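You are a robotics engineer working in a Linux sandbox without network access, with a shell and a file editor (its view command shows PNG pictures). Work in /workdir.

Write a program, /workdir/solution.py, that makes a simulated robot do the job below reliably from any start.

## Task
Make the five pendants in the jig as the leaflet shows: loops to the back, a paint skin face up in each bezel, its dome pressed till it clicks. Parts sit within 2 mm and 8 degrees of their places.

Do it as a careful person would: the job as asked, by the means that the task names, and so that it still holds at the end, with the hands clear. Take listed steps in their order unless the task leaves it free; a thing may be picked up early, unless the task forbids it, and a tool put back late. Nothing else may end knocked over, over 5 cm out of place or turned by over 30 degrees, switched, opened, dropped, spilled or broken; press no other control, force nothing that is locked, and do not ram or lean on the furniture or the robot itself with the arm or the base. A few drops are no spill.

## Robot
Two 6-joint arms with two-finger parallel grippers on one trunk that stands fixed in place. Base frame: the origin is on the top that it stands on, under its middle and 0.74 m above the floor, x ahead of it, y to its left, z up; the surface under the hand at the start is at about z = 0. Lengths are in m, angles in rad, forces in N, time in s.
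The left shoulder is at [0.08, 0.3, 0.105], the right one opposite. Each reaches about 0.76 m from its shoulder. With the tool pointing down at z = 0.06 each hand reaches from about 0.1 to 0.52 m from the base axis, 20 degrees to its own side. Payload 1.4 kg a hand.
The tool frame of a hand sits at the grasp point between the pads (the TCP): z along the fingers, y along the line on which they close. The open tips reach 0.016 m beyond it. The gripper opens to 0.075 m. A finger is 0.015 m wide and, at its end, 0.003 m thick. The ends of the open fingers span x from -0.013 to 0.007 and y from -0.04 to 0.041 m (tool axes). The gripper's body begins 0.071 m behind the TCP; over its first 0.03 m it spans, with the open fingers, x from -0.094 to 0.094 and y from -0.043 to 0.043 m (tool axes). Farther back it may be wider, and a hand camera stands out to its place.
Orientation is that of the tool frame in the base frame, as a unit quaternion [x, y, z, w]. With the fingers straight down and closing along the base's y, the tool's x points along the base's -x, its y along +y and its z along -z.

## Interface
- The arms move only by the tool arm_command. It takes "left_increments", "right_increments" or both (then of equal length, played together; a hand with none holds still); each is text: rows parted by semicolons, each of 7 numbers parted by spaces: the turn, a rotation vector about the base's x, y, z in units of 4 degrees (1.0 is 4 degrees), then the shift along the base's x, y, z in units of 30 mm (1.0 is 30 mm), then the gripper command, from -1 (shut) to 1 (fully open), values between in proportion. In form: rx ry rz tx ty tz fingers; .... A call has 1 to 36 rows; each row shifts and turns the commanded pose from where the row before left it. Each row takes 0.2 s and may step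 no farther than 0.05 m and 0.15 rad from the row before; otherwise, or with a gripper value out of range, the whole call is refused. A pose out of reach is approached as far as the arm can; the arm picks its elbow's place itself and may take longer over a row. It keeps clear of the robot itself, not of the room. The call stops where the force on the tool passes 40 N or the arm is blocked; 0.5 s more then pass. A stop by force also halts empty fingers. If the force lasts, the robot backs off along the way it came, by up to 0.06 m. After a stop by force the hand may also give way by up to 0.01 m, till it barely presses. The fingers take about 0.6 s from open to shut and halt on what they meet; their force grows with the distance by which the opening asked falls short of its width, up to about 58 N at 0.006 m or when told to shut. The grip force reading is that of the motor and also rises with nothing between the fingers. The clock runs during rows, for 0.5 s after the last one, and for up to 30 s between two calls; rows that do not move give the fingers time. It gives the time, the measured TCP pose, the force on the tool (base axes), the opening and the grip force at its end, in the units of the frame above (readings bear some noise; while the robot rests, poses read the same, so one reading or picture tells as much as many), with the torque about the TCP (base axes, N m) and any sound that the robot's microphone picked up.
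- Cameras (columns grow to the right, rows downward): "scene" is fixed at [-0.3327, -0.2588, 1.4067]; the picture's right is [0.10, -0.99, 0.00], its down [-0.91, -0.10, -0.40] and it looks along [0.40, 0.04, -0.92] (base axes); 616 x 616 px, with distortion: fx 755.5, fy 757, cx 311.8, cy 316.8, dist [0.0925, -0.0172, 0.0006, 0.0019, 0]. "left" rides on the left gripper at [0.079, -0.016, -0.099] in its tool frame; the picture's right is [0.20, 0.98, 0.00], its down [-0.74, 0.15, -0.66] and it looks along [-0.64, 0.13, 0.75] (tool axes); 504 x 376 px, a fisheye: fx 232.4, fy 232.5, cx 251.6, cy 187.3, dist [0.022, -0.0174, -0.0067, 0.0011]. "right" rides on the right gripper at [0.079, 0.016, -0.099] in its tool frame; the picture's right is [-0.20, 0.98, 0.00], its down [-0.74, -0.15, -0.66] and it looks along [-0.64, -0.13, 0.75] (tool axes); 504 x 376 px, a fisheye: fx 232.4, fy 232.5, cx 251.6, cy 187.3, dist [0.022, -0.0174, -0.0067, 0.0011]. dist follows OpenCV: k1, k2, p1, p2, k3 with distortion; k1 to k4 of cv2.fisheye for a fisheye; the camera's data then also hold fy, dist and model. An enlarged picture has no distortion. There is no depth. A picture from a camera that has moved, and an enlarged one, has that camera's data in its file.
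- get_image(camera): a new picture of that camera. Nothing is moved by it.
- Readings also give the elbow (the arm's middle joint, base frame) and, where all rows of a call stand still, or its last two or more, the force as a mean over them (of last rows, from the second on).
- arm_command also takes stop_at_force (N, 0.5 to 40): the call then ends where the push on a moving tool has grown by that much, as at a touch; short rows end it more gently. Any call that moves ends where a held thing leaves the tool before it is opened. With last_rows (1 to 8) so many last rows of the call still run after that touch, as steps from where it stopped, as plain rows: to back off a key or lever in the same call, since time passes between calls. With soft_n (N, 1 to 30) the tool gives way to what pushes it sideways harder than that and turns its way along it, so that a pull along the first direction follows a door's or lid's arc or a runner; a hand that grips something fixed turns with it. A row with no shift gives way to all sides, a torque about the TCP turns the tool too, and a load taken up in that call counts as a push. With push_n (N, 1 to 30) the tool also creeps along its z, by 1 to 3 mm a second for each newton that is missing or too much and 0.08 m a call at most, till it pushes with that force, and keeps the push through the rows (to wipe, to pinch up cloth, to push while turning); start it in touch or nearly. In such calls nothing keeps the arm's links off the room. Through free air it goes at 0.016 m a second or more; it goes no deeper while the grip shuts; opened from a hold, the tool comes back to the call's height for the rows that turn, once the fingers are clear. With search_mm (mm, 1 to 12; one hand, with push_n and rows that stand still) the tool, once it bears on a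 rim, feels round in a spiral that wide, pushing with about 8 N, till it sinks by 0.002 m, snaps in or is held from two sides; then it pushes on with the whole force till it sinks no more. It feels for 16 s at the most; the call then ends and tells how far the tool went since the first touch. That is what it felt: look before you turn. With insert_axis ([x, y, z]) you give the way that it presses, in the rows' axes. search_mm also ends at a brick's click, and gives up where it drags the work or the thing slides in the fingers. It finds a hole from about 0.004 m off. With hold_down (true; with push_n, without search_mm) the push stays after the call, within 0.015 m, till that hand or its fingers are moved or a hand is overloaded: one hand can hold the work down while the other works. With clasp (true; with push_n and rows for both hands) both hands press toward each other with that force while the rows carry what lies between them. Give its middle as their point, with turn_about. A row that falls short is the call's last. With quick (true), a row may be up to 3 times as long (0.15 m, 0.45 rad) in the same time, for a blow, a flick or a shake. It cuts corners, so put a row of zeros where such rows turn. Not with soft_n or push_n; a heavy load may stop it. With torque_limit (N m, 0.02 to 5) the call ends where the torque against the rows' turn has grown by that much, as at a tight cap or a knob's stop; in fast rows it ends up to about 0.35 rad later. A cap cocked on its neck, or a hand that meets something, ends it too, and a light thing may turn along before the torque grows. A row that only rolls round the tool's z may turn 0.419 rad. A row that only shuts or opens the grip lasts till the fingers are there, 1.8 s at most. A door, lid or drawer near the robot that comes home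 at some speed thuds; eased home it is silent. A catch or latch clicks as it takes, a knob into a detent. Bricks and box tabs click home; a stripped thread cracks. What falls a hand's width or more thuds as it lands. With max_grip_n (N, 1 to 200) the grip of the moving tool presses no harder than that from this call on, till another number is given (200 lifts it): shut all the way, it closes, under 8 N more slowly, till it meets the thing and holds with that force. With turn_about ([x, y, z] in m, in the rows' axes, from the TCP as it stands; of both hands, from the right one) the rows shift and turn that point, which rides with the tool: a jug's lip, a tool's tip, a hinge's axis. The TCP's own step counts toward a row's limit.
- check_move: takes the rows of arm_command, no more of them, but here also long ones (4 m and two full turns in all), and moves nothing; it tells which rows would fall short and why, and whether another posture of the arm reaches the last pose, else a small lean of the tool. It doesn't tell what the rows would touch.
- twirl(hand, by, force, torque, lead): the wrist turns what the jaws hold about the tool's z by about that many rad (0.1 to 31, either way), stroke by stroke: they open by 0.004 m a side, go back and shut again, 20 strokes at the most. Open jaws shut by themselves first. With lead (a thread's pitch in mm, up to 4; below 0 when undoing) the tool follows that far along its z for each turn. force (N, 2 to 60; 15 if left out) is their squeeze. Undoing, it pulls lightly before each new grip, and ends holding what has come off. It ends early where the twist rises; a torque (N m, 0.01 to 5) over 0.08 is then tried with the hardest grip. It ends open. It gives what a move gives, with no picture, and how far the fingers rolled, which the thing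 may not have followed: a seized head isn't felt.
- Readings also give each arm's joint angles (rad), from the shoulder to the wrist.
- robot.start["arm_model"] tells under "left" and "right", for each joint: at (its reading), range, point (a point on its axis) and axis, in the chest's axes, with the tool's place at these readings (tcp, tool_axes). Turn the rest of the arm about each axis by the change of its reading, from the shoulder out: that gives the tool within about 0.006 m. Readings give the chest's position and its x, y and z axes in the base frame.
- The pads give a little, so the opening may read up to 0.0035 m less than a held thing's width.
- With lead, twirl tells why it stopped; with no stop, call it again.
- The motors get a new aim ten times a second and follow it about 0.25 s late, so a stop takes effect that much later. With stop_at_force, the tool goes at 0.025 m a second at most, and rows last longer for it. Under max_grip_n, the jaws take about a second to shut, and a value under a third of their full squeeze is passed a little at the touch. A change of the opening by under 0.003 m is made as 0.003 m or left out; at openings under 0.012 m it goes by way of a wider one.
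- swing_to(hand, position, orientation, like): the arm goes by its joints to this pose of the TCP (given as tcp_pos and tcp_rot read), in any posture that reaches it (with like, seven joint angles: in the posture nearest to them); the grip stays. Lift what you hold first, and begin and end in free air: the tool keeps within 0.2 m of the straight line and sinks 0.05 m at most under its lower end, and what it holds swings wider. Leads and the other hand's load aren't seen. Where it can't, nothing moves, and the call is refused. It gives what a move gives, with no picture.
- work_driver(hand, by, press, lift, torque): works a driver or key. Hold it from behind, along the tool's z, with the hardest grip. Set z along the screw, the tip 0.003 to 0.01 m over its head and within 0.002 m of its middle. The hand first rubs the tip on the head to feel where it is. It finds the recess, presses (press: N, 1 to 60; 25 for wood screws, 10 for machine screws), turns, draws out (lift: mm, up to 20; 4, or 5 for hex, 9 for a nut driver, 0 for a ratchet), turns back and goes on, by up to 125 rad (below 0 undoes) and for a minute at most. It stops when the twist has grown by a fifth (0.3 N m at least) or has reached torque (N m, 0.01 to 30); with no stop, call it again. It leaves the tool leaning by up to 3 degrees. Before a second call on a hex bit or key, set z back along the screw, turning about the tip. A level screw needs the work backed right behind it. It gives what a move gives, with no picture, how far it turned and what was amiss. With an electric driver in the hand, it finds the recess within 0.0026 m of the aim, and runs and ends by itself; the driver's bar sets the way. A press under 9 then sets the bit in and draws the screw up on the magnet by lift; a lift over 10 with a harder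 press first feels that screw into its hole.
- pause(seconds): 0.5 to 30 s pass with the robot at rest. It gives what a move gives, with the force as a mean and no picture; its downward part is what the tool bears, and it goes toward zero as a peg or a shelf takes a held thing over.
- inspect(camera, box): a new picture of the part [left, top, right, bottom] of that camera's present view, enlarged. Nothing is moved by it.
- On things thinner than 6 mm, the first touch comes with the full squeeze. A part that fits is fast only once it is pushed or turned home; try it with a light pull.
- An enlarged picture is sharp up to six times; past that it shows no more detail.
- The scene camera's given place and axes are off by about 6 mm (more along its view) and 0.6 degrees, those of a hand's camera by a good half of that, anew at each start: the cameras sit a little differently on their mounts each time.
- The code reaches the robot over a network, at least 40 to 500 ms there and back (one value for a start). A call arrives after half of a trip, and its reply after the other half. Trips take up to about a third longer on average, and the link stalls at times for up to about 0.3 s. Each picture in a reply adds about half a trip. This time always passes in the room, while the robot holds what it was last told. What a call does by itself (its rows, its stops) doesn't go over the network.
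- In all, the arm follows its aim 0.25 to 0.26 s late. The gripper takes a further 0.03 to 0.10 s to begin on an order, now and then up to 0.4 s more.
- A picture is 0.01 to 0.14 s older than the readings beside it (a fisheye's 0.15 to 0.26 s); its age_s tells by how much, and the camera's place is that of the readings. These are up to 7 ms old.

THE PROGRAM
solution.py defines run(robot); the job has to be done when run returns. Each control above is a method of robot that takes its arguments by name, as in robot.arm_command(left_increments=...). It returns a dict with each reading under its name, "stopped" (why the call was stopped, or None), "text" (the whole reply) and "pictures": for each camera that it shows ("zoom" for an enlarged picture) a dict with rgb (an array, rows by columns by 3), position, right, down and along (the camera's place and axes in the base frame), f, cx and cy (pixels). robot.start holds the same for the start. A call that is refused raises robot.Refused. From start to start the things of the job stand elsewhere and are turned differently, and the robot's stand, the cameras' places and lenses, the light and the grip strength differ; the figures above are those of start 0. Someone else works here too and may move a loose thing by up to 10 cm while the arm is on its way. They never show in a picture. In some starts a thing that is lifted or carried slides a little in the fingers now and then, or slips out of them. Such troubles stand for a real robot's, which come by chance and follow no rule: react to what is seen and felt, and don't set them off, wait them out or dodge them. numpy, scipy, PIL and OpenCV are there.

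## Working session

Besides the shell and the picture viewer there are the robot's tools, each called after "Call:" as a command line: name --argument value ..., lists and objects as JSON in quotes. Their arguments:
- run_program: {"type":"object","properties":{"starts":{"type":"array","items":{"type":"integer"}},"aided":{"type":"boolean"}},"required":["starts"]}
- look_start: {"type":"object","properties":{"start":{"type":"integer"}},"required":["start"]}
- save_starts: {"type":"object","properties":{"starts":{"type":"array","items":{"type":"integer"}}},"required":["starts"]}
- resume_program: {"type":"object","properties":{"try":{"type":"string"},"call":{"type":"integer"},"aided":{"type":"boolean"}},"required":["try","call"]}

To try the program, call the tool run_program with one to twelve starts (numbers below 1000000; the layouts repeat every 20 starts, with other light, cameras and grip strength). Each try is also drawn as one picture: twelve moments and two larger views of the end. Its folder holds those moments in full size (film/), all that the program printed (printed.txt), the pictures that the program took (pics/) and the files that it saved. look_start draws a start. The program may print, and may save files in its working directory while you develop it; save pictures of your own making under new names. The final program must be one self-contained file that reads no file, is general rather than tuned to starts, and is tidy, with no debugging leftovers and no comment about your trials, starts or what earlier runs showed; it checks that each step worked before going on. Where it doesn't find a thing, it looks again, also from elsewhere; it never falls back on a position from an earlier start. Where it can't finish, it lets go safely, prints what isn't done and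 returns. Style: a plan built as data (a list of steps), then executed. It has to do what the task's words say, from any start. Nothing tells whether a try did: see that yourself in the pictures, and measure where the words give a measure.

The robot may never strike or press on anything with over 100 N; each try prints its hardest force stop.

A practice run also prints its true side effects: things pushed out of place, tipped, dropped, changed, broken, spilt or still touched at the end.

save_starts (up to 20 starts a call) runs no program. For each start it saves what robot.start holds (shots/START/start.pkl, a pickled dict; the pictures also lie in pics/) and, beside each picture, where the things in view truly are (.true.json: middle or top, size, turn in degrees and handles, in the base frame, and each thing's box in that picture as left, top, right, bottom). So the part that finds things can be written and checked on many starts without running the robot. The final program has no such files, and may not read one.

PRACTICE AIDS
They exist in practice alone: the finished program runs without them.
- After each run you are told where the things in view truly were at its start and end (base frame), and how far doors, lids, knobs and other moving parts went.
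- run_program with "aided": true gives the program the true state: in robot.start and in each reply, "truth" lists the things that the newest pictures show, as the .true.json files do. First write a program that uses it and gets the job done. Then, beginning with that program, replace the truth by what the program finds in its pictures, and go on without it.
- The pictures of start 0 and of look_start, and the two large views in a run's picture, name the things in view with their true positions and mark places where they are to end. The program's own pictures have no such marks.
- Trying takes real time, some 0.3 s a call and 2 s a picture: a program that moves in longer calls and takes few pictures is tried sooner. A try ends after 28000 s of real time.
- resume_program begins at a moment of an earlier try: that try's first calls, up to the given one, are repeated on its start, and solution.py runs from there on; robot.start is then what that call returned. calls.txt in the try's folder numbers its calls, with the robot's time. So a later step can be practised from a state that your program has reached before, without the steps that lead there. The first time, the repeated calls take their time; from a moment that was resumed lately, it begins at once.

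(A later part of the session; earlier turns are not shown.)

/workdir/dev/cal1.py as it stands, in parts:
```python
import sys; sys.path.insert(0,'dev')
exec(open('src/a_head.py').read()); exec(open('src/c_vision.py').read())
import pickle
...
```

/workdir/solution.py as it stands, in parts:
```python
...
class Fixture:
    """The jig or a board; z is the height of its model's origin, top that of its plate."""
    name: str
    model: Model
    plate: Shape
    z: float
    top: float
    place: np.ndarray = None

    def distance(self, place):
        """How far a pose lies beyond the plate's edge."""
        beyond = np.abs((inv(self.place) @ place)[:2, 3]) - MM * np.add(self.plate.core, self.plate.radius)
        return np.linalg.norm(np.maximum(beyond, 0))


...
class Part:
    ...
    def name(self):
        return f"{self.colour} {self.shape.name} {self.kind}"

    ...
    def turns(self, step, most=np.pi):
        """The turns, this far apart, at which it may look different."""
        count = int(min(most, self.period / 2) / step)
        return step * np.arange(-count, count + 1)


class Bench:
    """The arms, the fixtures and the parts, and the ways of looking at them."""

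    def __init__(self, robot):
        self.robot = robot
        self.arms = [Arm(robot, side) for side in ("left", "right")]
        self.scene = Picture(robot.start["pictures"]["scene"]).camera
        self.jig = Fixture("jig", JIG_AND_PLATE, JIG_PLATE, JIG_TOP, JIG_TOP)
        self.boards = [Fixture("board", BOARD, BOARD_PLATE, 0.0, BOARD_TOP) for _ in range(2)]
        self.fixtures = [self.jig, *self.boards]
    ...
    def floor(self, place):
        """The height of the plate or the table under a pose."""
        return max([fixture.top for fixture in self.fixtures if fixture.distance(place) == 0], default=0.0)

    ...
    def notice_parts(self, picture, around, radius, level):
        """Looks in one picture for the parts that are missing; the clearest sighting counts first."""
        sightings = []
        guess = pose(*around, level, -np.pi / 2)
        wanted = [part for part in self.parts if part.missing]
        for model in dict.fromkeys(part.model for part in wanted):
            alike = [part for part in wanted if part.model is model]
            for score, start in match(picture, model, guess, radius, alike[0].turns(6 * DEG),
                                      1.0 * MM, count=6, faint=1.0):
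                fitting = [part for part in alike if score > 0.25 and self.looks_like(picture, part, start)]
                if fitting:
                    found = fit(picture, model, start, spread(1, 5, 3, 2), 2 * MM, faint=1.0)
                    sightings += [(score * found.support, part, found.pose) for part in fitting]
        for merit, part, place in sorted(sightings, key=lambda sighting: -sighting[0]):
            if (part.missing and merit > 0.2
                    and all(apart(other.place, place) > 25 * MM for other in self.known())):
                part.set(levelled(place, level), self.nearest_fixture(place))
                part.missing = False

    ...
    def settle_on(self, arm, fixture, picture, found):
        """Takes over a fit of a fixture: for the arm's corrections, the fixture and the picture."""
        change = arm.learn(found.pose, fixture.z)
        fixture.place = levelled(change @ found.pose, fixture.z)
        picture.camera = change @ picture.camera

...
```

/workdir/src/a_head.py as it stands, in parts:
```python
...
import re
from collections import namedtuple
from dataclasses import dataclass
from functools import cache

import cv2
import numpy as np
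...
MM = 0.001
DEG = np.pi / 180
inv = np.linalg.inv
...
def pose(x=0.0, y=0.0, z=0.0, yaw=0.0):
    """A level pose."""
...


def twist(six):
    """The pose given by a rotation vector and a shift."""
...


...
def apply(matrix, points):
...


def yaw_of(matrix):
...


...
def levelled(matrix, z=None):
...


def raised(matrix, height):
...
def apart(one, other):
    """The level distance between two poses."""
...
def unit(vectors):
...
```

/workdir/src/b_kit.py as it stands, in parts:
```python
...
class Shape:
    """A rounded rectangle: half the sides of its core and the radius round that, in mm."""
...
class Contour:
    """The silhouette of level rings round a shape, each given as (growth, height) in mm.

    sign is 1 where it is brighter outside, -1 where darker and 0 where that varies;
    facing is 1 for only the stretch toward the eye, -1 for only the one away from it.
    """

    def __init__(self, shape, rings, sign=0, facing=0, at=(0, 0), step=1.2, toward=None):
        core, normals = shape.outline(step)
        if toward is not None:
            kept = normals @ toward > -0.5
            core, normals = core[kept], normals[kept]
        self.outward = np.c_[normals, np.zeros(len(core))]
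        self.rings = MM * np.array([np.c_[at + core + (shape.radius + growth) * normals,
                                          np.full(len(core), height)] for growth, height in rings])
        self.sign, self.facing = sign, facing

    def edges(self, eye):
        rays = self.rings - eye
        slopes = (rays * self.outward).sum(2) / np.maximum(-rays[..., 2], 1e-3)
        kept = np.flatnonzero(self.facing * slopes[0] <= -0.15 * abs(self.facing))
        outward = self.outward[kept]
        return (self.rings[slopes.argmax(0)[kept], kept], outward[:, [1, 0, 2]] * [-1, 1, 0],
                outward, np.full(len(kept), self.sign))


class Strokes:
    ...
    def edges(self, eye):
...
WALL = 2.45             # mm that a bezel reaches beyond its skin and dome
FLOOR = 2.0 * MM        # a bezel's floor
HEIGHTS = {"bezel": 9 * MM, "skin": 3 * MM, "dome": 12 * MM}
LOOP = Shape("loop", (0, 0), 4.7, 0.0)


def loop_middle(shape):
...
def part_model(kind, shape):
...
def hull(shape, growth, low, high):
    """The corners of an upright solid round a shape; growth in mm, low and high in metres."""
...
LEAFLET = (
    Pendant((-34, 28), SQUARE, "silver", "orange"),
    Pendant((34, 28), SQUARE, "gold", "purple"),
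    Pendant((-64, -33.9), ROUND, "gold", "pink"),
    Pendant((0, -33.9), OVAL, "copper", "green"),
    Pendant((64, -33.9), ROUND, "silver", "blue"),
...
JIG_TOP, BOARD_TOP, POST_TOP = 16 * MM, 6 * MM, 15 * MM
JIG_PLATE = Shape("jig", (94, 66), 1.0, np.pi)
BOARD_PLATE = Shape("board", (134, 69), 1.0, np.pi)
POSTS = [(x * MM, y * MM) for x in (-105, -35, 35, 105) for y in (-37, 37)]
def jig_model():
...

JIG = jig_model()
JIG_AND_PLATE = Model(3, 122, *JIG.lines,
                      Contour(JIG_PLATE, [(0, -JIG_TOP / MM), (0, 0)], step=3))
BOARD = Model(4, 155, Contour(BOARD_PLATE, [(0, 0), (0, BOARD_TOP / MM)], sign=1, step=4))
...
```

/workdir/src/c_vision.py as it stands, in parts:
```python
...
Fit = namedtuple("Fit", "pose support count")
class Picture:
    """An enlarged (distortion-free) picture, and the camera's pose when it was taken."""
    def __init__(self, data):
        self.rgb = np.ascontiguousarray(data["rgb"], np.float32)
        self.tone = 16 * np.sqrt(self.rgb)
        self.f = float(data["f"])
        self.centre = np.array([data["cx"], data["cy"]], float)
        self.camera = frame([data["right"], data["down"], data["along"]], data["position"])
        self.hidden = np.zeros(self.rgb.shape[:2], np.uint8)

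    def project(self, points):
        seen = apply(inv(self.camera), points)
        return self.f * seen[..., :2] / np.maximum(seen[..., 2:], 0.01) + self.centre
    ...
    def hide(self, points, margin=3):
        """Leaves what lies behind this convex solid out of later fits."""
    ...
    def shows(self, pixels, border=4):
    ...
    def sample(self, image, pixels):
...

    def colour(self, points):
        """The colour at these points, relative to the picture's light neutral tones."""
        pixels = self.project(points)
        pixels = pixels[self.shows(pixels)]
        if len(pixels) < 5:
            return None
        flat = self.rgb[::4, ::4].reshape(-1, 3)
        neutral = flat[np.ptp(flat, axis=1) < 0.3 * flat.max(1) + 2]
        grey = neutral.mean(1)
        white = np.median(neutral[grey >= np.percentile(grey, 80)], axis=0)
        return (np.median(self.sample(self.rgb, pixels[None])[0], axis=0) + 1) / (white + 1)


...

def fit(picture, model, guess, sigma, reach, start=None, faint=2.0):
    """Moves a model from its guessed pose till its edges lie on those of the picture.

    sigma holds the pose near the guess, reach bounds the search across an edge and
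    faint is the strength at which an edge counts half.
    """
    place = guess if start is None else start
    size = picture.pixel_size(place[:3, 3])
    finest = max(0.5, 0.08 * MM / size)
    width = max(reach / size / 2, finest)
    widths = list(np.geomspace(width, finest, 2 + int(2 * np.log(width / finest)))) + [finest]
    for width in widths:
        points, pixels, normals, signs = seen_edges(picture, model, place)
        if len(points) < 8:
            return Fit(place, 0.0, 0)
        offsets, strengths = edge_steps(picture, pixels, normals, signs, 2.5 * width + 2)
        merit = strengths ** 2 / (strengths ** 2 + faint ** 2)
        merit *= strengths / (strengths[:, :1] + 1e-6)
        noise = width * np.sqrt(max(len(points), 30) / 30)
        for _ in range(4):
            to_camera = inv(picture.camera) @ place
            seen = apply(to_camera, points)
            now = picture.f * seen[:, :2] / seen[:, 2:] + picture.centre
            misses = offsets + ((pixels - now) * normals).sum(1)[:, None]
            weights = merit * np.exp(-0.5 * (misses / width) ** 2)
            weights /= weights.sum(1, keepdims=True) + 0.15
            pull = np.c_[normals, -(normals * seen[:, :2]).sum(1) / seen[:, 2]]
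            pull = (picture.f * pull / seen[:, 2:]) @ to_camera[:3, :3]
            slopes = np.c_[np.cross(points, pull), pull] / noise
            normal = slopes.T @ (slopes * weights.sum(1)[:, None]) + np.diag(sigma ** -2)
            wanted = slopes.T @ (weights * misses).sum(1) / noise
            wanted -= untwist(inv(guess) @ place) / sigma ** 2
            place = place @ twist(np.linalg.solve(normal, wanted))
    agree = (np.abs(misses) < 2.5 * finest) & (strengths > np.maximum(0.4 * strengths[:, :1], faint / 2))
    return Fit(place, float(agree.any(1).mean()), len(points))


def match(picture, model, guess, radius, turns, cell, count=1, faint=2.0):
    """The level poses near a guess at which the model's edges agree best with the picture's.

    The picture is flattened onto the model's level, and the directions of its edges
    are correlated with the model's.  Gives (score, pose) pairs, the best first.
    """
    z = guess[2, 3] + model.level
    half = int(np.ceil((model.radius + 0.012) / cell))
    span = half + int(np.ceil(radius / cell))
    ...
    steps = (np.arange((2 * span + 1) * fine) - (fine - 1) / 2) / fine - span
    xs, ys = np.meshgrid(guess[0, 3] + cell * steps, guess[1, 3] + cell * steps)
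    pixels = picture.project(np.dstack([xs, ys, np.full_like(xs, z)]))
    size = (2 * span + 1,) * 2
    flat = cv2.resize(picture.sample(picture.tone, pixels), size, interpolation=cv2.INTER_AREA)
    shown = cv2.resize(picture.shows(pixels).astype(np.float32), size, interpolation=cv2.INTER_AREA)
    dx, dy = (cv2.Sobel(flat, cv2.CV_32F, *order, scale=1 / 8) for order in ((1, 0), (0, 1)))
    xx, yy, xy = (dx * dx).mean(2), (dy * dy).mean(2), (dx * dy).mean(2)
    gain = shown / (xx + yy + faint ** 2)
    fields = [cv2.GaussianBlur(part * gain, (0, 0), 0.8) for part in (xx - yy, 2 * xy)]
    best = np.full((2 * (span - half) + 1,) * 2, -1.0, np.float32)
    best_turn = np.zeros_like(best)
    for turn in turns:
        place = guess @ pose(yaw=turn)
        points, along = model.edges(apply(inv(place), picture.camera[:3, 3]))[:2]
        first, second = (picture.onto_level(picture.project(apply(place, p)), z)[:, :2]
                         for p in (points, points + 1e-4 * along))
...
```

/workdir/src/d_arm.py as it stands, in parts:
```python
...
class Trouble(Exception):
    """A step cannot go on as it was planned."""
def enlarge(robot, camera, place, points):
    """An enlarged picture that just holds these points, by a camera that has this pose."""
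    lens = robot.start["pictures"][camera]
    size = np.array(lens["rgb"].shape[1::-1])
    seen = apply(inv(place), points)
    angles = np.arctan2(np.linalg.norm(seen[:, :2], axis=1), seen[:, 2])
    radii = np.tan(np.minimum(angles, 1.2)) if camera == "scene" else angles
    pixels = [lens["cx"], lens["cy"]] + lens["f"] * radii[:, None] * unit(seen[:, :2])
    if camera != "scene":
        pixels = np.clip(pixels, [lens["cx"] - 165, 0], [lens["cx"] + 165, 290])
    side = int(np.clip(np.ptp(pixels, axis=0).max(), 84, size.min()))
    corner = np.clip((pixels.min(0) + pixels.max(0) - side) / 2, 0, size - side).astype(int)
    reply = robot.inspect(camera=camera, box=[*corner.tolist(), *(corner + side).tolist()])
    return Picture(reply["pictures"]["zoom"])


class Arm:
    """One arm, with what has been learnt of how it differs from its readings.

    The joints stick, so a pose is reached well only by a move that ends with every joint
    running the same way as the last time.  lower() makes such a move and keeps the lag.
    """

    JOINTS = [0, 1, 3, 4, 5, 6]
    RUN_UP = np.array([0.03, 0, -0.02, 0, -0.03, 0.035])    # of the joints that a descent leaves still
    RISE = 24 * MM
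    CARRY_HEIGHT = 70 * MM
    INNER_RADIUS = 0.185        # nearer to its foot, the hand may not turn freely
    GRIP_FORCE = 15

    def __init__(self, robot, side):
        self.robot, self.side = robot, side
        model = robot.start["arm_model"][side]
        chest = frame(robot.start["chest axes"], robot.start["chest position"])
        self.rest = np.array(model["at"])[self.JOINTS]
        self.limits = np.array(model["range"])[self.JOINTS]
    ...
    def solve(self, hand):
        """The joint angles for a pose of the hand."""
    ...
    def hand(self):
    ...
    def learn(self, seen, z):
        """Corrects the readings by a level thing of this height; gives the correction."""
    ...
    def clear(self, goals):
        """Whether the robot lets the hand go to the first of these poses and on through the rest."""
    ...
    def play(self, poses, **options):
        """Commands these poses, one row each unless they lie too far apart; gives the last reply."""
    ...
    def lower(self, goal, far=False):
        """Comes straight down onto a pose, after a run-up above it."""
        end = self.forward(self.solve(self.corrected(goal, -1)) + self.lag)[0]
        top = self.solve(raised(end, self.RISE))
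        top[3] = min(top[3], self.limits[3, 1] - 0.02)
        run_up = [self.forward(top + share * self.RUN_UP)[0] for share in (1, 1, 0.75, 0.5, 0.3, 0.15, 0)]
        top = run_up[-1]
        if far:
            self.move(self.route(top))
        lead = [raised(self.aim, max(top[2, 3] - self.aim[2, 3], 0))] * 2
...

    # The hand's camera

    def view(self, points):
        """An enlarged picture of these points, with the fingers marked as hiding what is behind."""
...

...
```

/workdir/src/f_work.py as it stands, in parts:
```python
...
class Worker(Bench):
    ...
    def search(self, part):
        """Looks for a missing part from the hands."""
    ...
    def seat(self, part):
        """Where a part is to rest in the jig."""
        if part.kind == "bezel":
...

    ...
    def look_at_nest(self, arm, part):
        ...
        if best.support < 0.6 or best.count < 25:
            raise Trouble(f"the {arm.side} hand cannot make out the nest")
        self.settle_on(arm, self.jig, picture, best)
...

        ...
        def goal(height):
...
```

```bash
cd /workdir && cp -r src /tmp/src_v1 && python3 - <<'E'
s=open('src/c_vision.py').read()
s=s.replace('''        self.hidden = np.zeros(self.rgb.shape[:2], np.uint8)
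''','''        self.hidden = np.zeros(self.rgb.shape[:2], np.uint8)
        grain = gaussian_filter1d(cv2.blur(self.tone[::2], (1, 5)), 0.7, axis=1, order=1)
        self.faint = max(1.0, 3 * np.median(np.sqrt((grain ** 2).mean(2))))     # the least edge that counts
''')
s=s.replace("def fit(picture, model, guess, sigma, reach, start=None, faint=2.0):","def fit(picture, model, guess, sigma, reach, start=None):")
s=s.replace('''    sigma holds the pose near the guess, reach bounds the search across an edge and
    faint is the strength at which an edge counts half.
''','''    sigma holds the pose near the guess, and reach bounds the search across an edge.
''')
s=s.replace("(strengths ** 2 + faint ** 2)","(strengths ** 2 + picture.faint ** 2)").replace("strengths[:, :1], faint / 2))","strengths[:, :1], picture.faint))")
s=s.replace("cv2.blur(self.tone[::2], (1, 5))","cv2.blur(self.tone, (1, 5))")
s=s.replace("cell, count=1, faint=2.0):","cell, count=1):").replace("gain = shown / (xx + yy + faint ** 2)","gain = shown / (xx + yy + picture.faint ** 2)")
s=s.replace('''    def colour(self, points):
        """The colour at these points, relative to the picture's light neutral tones."""
        pixels = self.project(points)
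        pixels = pixels[self.shows(pixels)]
        if len(pixels) < 5:
            return None
''','''    def colours(self, points):
        """The colours at those of these points that show, relative to the light neutral tones."""
        pixels = self.project(points)
        pixels = pixels[self.shows(pixels)]
        if len(pixels) < 5:
            return None
''').replace("return (np.median(self.sample(self.rgb, pixels[None])[0], axis=0) + 1) / (white + 1)","return (self.sample(cv2.blur(self.rgb, (3, 3)), pixels[None])[0] + 1) / (white + 1)")
open('src/c_vision.py','w').write(s)

s=open('src/b_kit.py').read()
s=s.replace('''LOOP = Shape("loop", (0, 0), 4.7, 0.0)
''','''LOOP = Shape("loop", (0, 0), 4.7, 0.0)
POST = Shape("post", (0, 0), 10.0, 0.0)
''')
s=s.replace('''JIG = jig_model()
''','''JIG = jig_model()
FENCE_POINTS = JIG.lines[0].columns[0]
''')
open('src/b_kit.py','w').write(s)

s=open('src/d_arm.py').read()
s=s.replace('''    CARRY_HEIGHT = 70 * MM
''','''    SAFE_HEIGHT = 46 * MM       # of the fingertips: above the parts, wherever they lie
    CARRY_HEIGHT = 62 * MM
''')
s=s.replace("top = self.solve(raised(end, self.RISE))","top = self.solve(raised(end, max(self.RISE, self.SAFE_HEIGHT - goal[2, 3])))")
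s=s.replace('''    # The hand's camera
''','''    def push_down(self, force):
        """Pushes straight down till the force has grown by this much; gives what was heard."""
        reply = self.play([raised(self.aim, -4 * MM * row) for row in range(1, 33)], stop_at_force=force)
        heard = re.search(r"heard: (.*)", reply["text"])
        return heard[1] if heard else ""

    # The hand's camera
''')
open('src/d_arm.py','w').write(s)
E
cat > src/e_bench.py <<'E'

# ------------------------------------------------------------------ what is where

COLOURS = {"gold": (1, 0.76, 0.24), "copper": (1, 0.52, 0.28), "silver": (1, 1, 1), "clear": (1, 1, 1),
           "orange": (1, 0.55, 0.28), "purple": (0.63, 0.48, 1), "pink": (1, 0.35, 0.65),
           "green": (0.5, 1, 0.48), "blue": (0.38, 0.54, 1)}
LEVELS = (0.0, BOARD_TOP, POST_TOP)     # the jig's top is about as high as the posts
SURE, LIKELY = 0.78, 0.55               # shares of a part's edges that agree with a picture


def leans(*sizes):
    """No lean, then leans of these many degrees toward six sides."""
    return [np.eye(4)] + [twist([size * DEG * np.cos(way), size * DEG * np.sin(way), 0, 0, 0, 0])
                          for size in sizes for way in np.arange(6) * np.pi / 3]


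def ring(place, radius):
    angles = np.arange(12) * np.pi / 6
    return place[:3, 3] + radius * np.c_[np.cos(angles), np.sin(angles), 0 * angles]


def is_dark_plate(picture, place):
    inside, outside = (picture.sample(picture.rgb, picture.project(
        apply(place, Contour(BOARD_PLATE, [(growth, 0)], step=8).rings)))[0].mean(1) for growth in (-8, 14))
    return np.percentile(inside, 70) < 0.6 * np.median(outside)


def tints(colours):
    return colours / colours.max(-1, keepdims=True)


@dataclass(eq=False)
class Fixture:
    """The jig or a board; z is the height of its model's origin, top that of its plate."""
    name: str
    model: Model
    plate: Shape
    z: float
    top: float
    place: np.ndarray = None

    def distance(self, place):
        """How far a pose lies beyond the plate's edge."""
        beyond = np.abs((inv(self.place) @ place)[:2, 3]) - MM * np.add(self.plate.core, self.plate.radius)
        return np.linalg.norm(np.maximum(beyond, 0))


@dataclass(eq=False)
class Part:
    """A bezel, skin or dome.  Its pose is kept against what it is on: a fixture, an arm or its bezel."""
    kind: str
    colour: str
    pendant: Pendant
    on: object = None
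    local: np.ndarray = None
    missing: bool = True
    done: set = field(default_factory=set)      # the actions that have been carried out on it

    @property
    def shape(self):
        return self.pendant.shape

    @property
    def name(self):
        return f"{self.colour} {self.shape.name} {self.kind}"

    @property
    def model(self):
        return part_model(self.kind, self.shape)

    @property
    def growth(self):
        return WALL if self.kind == "bezel" else 0.0

    @property
    def period(self):
        return 2 * np.pi if self.kind == "bezel" else self.shape.period

    @property
    def place(self):
        return self.on.place @ self.local

    def set(self, place, on=None):
        self.on = on or self.on
        self.local = inv(self.on.place) @ place

    def width(self, turn):
        return self.shape.width(turn) + 2 * self.growth * MM

    def solid(self, beyond=0.0):
        return apply(self.place, hull(self.shape, self.growth + beyond, 0, HEIGHTS[self.kind]))

    def turns(self, step, most=np.pi):
        """The turns, this far apart, at which it may look different."""
        count = int(min(most, self.period / 2) / step)
        return step * np.arange(-count, count + 1)

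    def spread(self, tilt, yaw, xy, z):
        return spread(tilt, yaw if self.period else 0, xy, z)


class Bench:
    """The arms, the fixtures and the parts, and the ways of looking at them."""

    def __init__(self, robot):
        self.robot = robot
        self.arms = [Arm(robot, side) for side in ("left", "right")]
        self.scene = Picture(robot.start["pictures"]["scene"]).camera
        self.jig = Fixture("jig", JIG_AND_PLATE, JIG_PLATE, JIG_TOP, JIG_TOP)
        self.boards = [Fixture("board", BOARD, BOARD_PLATE, 0.0, BOARD_TOP) for _ in range(2)]
        self.fixtures = [self.jig, *self.boards]
        self.parts = ([Part("bezel", pendant.metal, pendant) for pendant in LEAFLET]
                      + [Part("skin", pendant.paint, pendant) for pendant in LEAFLET]
                      + [Part("dome", "clear", pendant) for pendant in LEAFLET])
        self.misleading = []        # (model, pose) of sightings that a closer look did not bear out

    def bezel(self, part):
        return self.parts[LEAFLET.index(part.pendant)]

    def known(self, but=None):
        """The parts whose places are known, but for one and what lies in it."""
        return [part for part in self.parts if not part.missing and but not in (part, part.on)]

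    def lose(self, part):
        part.set(part.place, self.nearest_fixture(part.place))
        part.missing = True
        part.done.clear()

    def seat(self, part):
        """Where a part is to rest in the jig."""
        if part.kind == "bezel":
            return self.jig.place @ pose(*np.multiply(part.pendant.nest, MM))
        return self.bezel(part).place @ pose(z=FLOOR + (HEIGHTS["skin"] if part.kind == "dome" else 0))

    def posts(self):
        return [(board, pose(x, y, POST_TOP)) for board in self.boards for x, y in POSTS]

    def floor(self, place):
        """The height of the plate or the table under a pose."""
        return max([fixture.top for fixture in self.fixtures if fixture.distance(place) == 0], default=0.0)

    def level(self, place):
        """The height at which a part would lie at this pose."""
        on_post = any(apart(board.place @ post, place) < 10 * MM for board, post in self.posts())
        return POST_TOP if on_post else self.floor(place)

    def nearest_fixture(self, place):
        return min(self.fixtures, key=lambda fixture: fixture.distance(place))

    def obstacles(self, but):
        """Points on the tops of the fences, the posts and the other parts."""
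        return np.vstack([apply(self.jig.place, FENCE_POINTS)]
                         + [apply(board.place @ post, hull(POST, 0, 0, 0)) for board, post in self.posts()]
                         + [part.solid(-inset) for part in self.known(but) for inset in (0, 7)])

    # Searching

    def scene_view(self, place, radius):
        return enlarge(self.robot, "scene", self.scene, ring(levelled(place, 0), radius))

    def notice_fixture(self, picture, fixture, guess, radius):
        """Looks in one picture for a fixture within this distance of a guess."""
        guess = levelled(guess, fixture.z)
        cell, most = (2 * MM, 40) if fixture is self.jig else (4 * MM, 88)
        whole = len(fixture.model.edges(np.array([0, 0, 1.0]))[0])
        for _, start in match(picture, fixture.model, guess, radius, np.arange(-most, most + 1, 4) * DEG, cell, 4):
            if any(other is not fixture and other.place is not None and apart(other.place, start) < 0.13
                   for other in self.fixtures):
                continue
            found = fit(picture, fixture.model, start, spread(2, 4, 10, 5), 8 * MM)
            if (found.support > 0.6 and found.support * found.count > 0.5 * whole
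                    and (fixture is self.jig or is_dark_plate(picture, found.pose))):
                fixture.place = levelled(found.pose, fixture.z)
                return

    def notice_parts(self, picture, around, radius, levels):
        """Looks in one picture for the parts that are missing; the clearest sighting counts first."""
        sightings = []
        wanted = [part for part in self.parts if part.missing]
        for model, level in product(dict.fromkeys(part.model for part in wanted), levels):
            alike = [part for part in wanted if part.model is model]
            guess = pose(*around[:2, 3], level, -np.pi / 2)
            for score, start in match(picture, model, guess, radius, alike[0].turns(6 * DEG), 1.0 * MM, 6):
                fitting = [part for part in alike if score > 0.2 and self.stands_out(picture, part, start)]
                if fitting:
                    found = fit(picture, model, start, alike[0].spread(3, 5, 3, 4), 2 * MM)
                    sightings += [(score * found.support, part, found.pose) for part in fitting
                                  if found.support > LIKELY]
        eye = picture.camera[:3, 3]
        for _, part, place in sorted(sightings, key=lambda sighting: -sighting[0]):
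            taken = [other.place for other in self.known()] + [at for model, at in self.misleading if model is part.model]
            ray = place[:3, 3] - eye
            place = pose(*(eye + ray * (self.level(place) - eye[2]) / ray[2]), yaw_of(place))
            if part.missing and all(apart(other, place) > 16 * MM for other in taken):
                part.set(place, self.nearest_fixture(place))
                part.missing = False

    def face(self, part, place):
        """Points spread over what shows of a part's top."""
        height = HEIGHTS["skin"] if part.kind == "skin" else 5 * MM
        return apply(place, np.vstack([hull(part.shape, -inset, height, height) for inset in (3, 6, 9)]))

    def has_colour(self, picture, part, place):
        colours = picture.colours(self.face(part, place))
        if colours is None:
            return False
        misses = {name: np.linalg.norm(tints(np.median(colours, 0)) - tint) for name, tint in COLOURS.items()}
        return misses[part.colour] < min(0.35, min(misses.values()) + 0.1)

    def stands_out(self, picture, part, place):
        """Whether a part would look like this; on a dark board, brightness tells silver from glass."""
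        around = picture.colours(apply(place, hull(part.shape, 9, 0, 0)))
        if around is None or not self.has_colour(picture, part, place):
            return False
        contrast = np.median(picture.colours(self.face(part, place)).mean(1)) / np.median(around.mean(1))
        if np.median(around) > 0.45 or part.colour not in ("clear", "silver"):
            return True
        return 1.1 < contrast < 3 if part.colour == "clear" else contrast > 1.6

    # Measuring

    def mask(self, picture, parts):
        for part in parts:
            picture.hide(part.solid(0.3), margin=2)

    def settle_on(self, arm, fixture, picture, found):
        """Takes over a fit of a fixture: for the arm's corrections, the fixture and the picture."""
        change = arm.learn(found.pose, fixture.z)
        fixture.place = levelled(change @ found.pose, fixture.z)
        picture.camera = change @ picture.camera

    def register(self, arm, fixture):
        """Measures the hand against a fixture that may be some way off; tells whether it was seen."""
        picture = arm.view(apply(fixture.place, hull(fixture.plate, 30, 0, 0)))
        self.mask(picture, [part for part in self.known() if part.on is arm])
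        camera, best = picture.camera, Fit(None, 0.0, 0)
        cell, reach = (1.5 * MM, 5 * MM) if fixture is self.jig else (3 * MM, 12 * MM)
        for lean in leans(3, 6):
            lean = pose(*arm.hand[:3, 3]) @ lean @ pose(*-arm.hand[:3, 3])
            picture.camera = lean @ camera
            (_, start), = match(picture, fixture.model, fixture.place, 0.04, np.arange(-10, 11, 2) * DEG, cell)
            found = fit(picture, fixture.model, fixture.place, spread(3, 6, 30, 8), reach, start)
            if found.support > best.support and found.count > 40:
                best = found._replace(pose=inv(lean) @ found.pose)
            if best.support > 0.8:
                break
        picture.camera = camera
        if best.support > 0.6:
            self.settle_on(arm, fixture, picture, best)
        return best.support > 0.6

    def view_nest(self, arm, part):
        """A picture of a part's nest; the hand is measured against the fences in it."""
        picture = arm.view(ring(self.seat(self.bezel(part)), 52 * MM))
        bare = picture.hidden.copy()
        self.mask(picture, self.known())
        found = fit(picture, JIG, self.jig.place, spread(1, 2, 5, 3), 3 * MM)
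        if found.support < 0.75:
            (_, start), = match(picture, JIG, self.jig.place, 10 * MM, np.arange(-2, 3) * DEG, 1.0 * MM)
            found = max(found, fit(picture, JIG, self.jig.place, spread(1, 2, 5, 3), 3 * MM, start),
                        key=lambda tried: tried.support)
        if found.support < 0.55 or found.count < 25:
            raise Trouble(f"the {arm.side} hand cannot make out the nest")
        self.settle_on(arm, self.jig, picture, found)
        picture.hidden = bare
        return picture

    def locate(self, picture, part, sigma, radius, levels=()):
        """Measures a part within this distance of its last pose; tells whether it is there.

        sigma says how far off it is expected to be.  Where the picture does not bear that out,
        the part is tried turned, aslant and at these other levels.
        """
        last = part.place

        def tries():
            yield fit(picture, part.model, last, part.spread(*sigma), min(radius, 2 * MM))
            (_, start), = match(picture, part.model, last, radius, part.turns(3 * DEG, 20 * DEG), 0.6 * MM)
            yield fit(picture, part.model, start, part.spread(*sigma), 1.5 * MM)
            for lean, guess in product(leans(11, 23), [last] + [levelled(last, z) for z in levels]):
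                (_, start), = match(picture, part.model, guess @ lean, radius + 3 * MM,
                                    part.turns(6 * DEG, 32 * DEG), 0.9 * MM)
                yield fit(picture, part.model, start, part.spread(8, 8, 5, 5), 3 * MM)

        best = Fit(last, 0.0, 0)
        for found in tries():
            if (found.support > best.support and found.count > 30
                    and (part.kind == "dome" or self.has_colour(picture, part, found.pose) or self.is_filled(part))):
                best = found
            if best.support > SURE:
                break
        if best.support > LIKELY:
            part.set(best.pose)
        return best.support > LIKELY

    def is_filled(self, part):
        return any(other.on is part for other in self.parts)

    def lies_flat(self, picture, skin):
        """Whether paint covers the bezel's floor up to the far wall, and that wall is bare."""
        seat, top = self.seat(skin), HEIGHTS["skin"] / MM
        eye = apply(inv(seat), picture.camera[:3, 3])
        bands = [picture.colours(apply(seat, Contour(skin.shape, [band], toward=-eye[:2], cone=0.5).rings[0]))
                 for band in ((-1.6, top), (0.5, top + 2.8))]
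        middle = picture.colours(self.face(skin, seat @ pose(*(-4 * MM * unit(eye[:2])))))
        if middle is None or any(band is None for band in bands):
            return False
        paint, metal = tints(np.median(middle, 0)), np.array(COLOURS[skin.pendant.metal])
        shares = [np.mean((tints(band) - (paint + metal) / 2) @ (paint - metal) > 0) for band in bands]
        return np.linalg.norm(paint - COLOURS[skin.colour]) < 0.4 and shares[0] > 0.7 and shares[1] < 0.2
E
python3 - <<'E'
s=open('/workdir/src/b_kit.py').read()
s=s.replace("step=1.2, toward=None):","step=1.2, toward=None, cone=-0.5):").replace("kept = normals @ toward > -0.5","kept = normals @ unit(np.array(toward, float)) > cone")
s=s.replace('''facing is 1 for only the stretch toward the eye, -1 for only the one away from it.
''','''facing is 1 for only the stretch toward the eye.  With toward, only the stretch is
    kept that faces that way by more than the cosine cone.
''')
s=s.replace("kept = np.flatnonzero(self.facing * slopes[0] <= -0.15 * abs(self.facing))","kept = np.flatnonzero(self.facing * (slopes[0] + 0.15) <= 0)")
open('/workdir/src/b_kit.py','w').write(s)
s=open('/workdir/src/a_head.py').read()
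s=s.replace("from collections import namedtuple","from collections import Counter, namedtuple").replace("from dataclasses import dataclass","from dataclasses import dataclass, field").replace("from functools import cache\n","from functools import cache\nfrom itertools import product\n")
open('/workdir/src/a_head.py','w').write(s)
E
```

```text
(no output)
```

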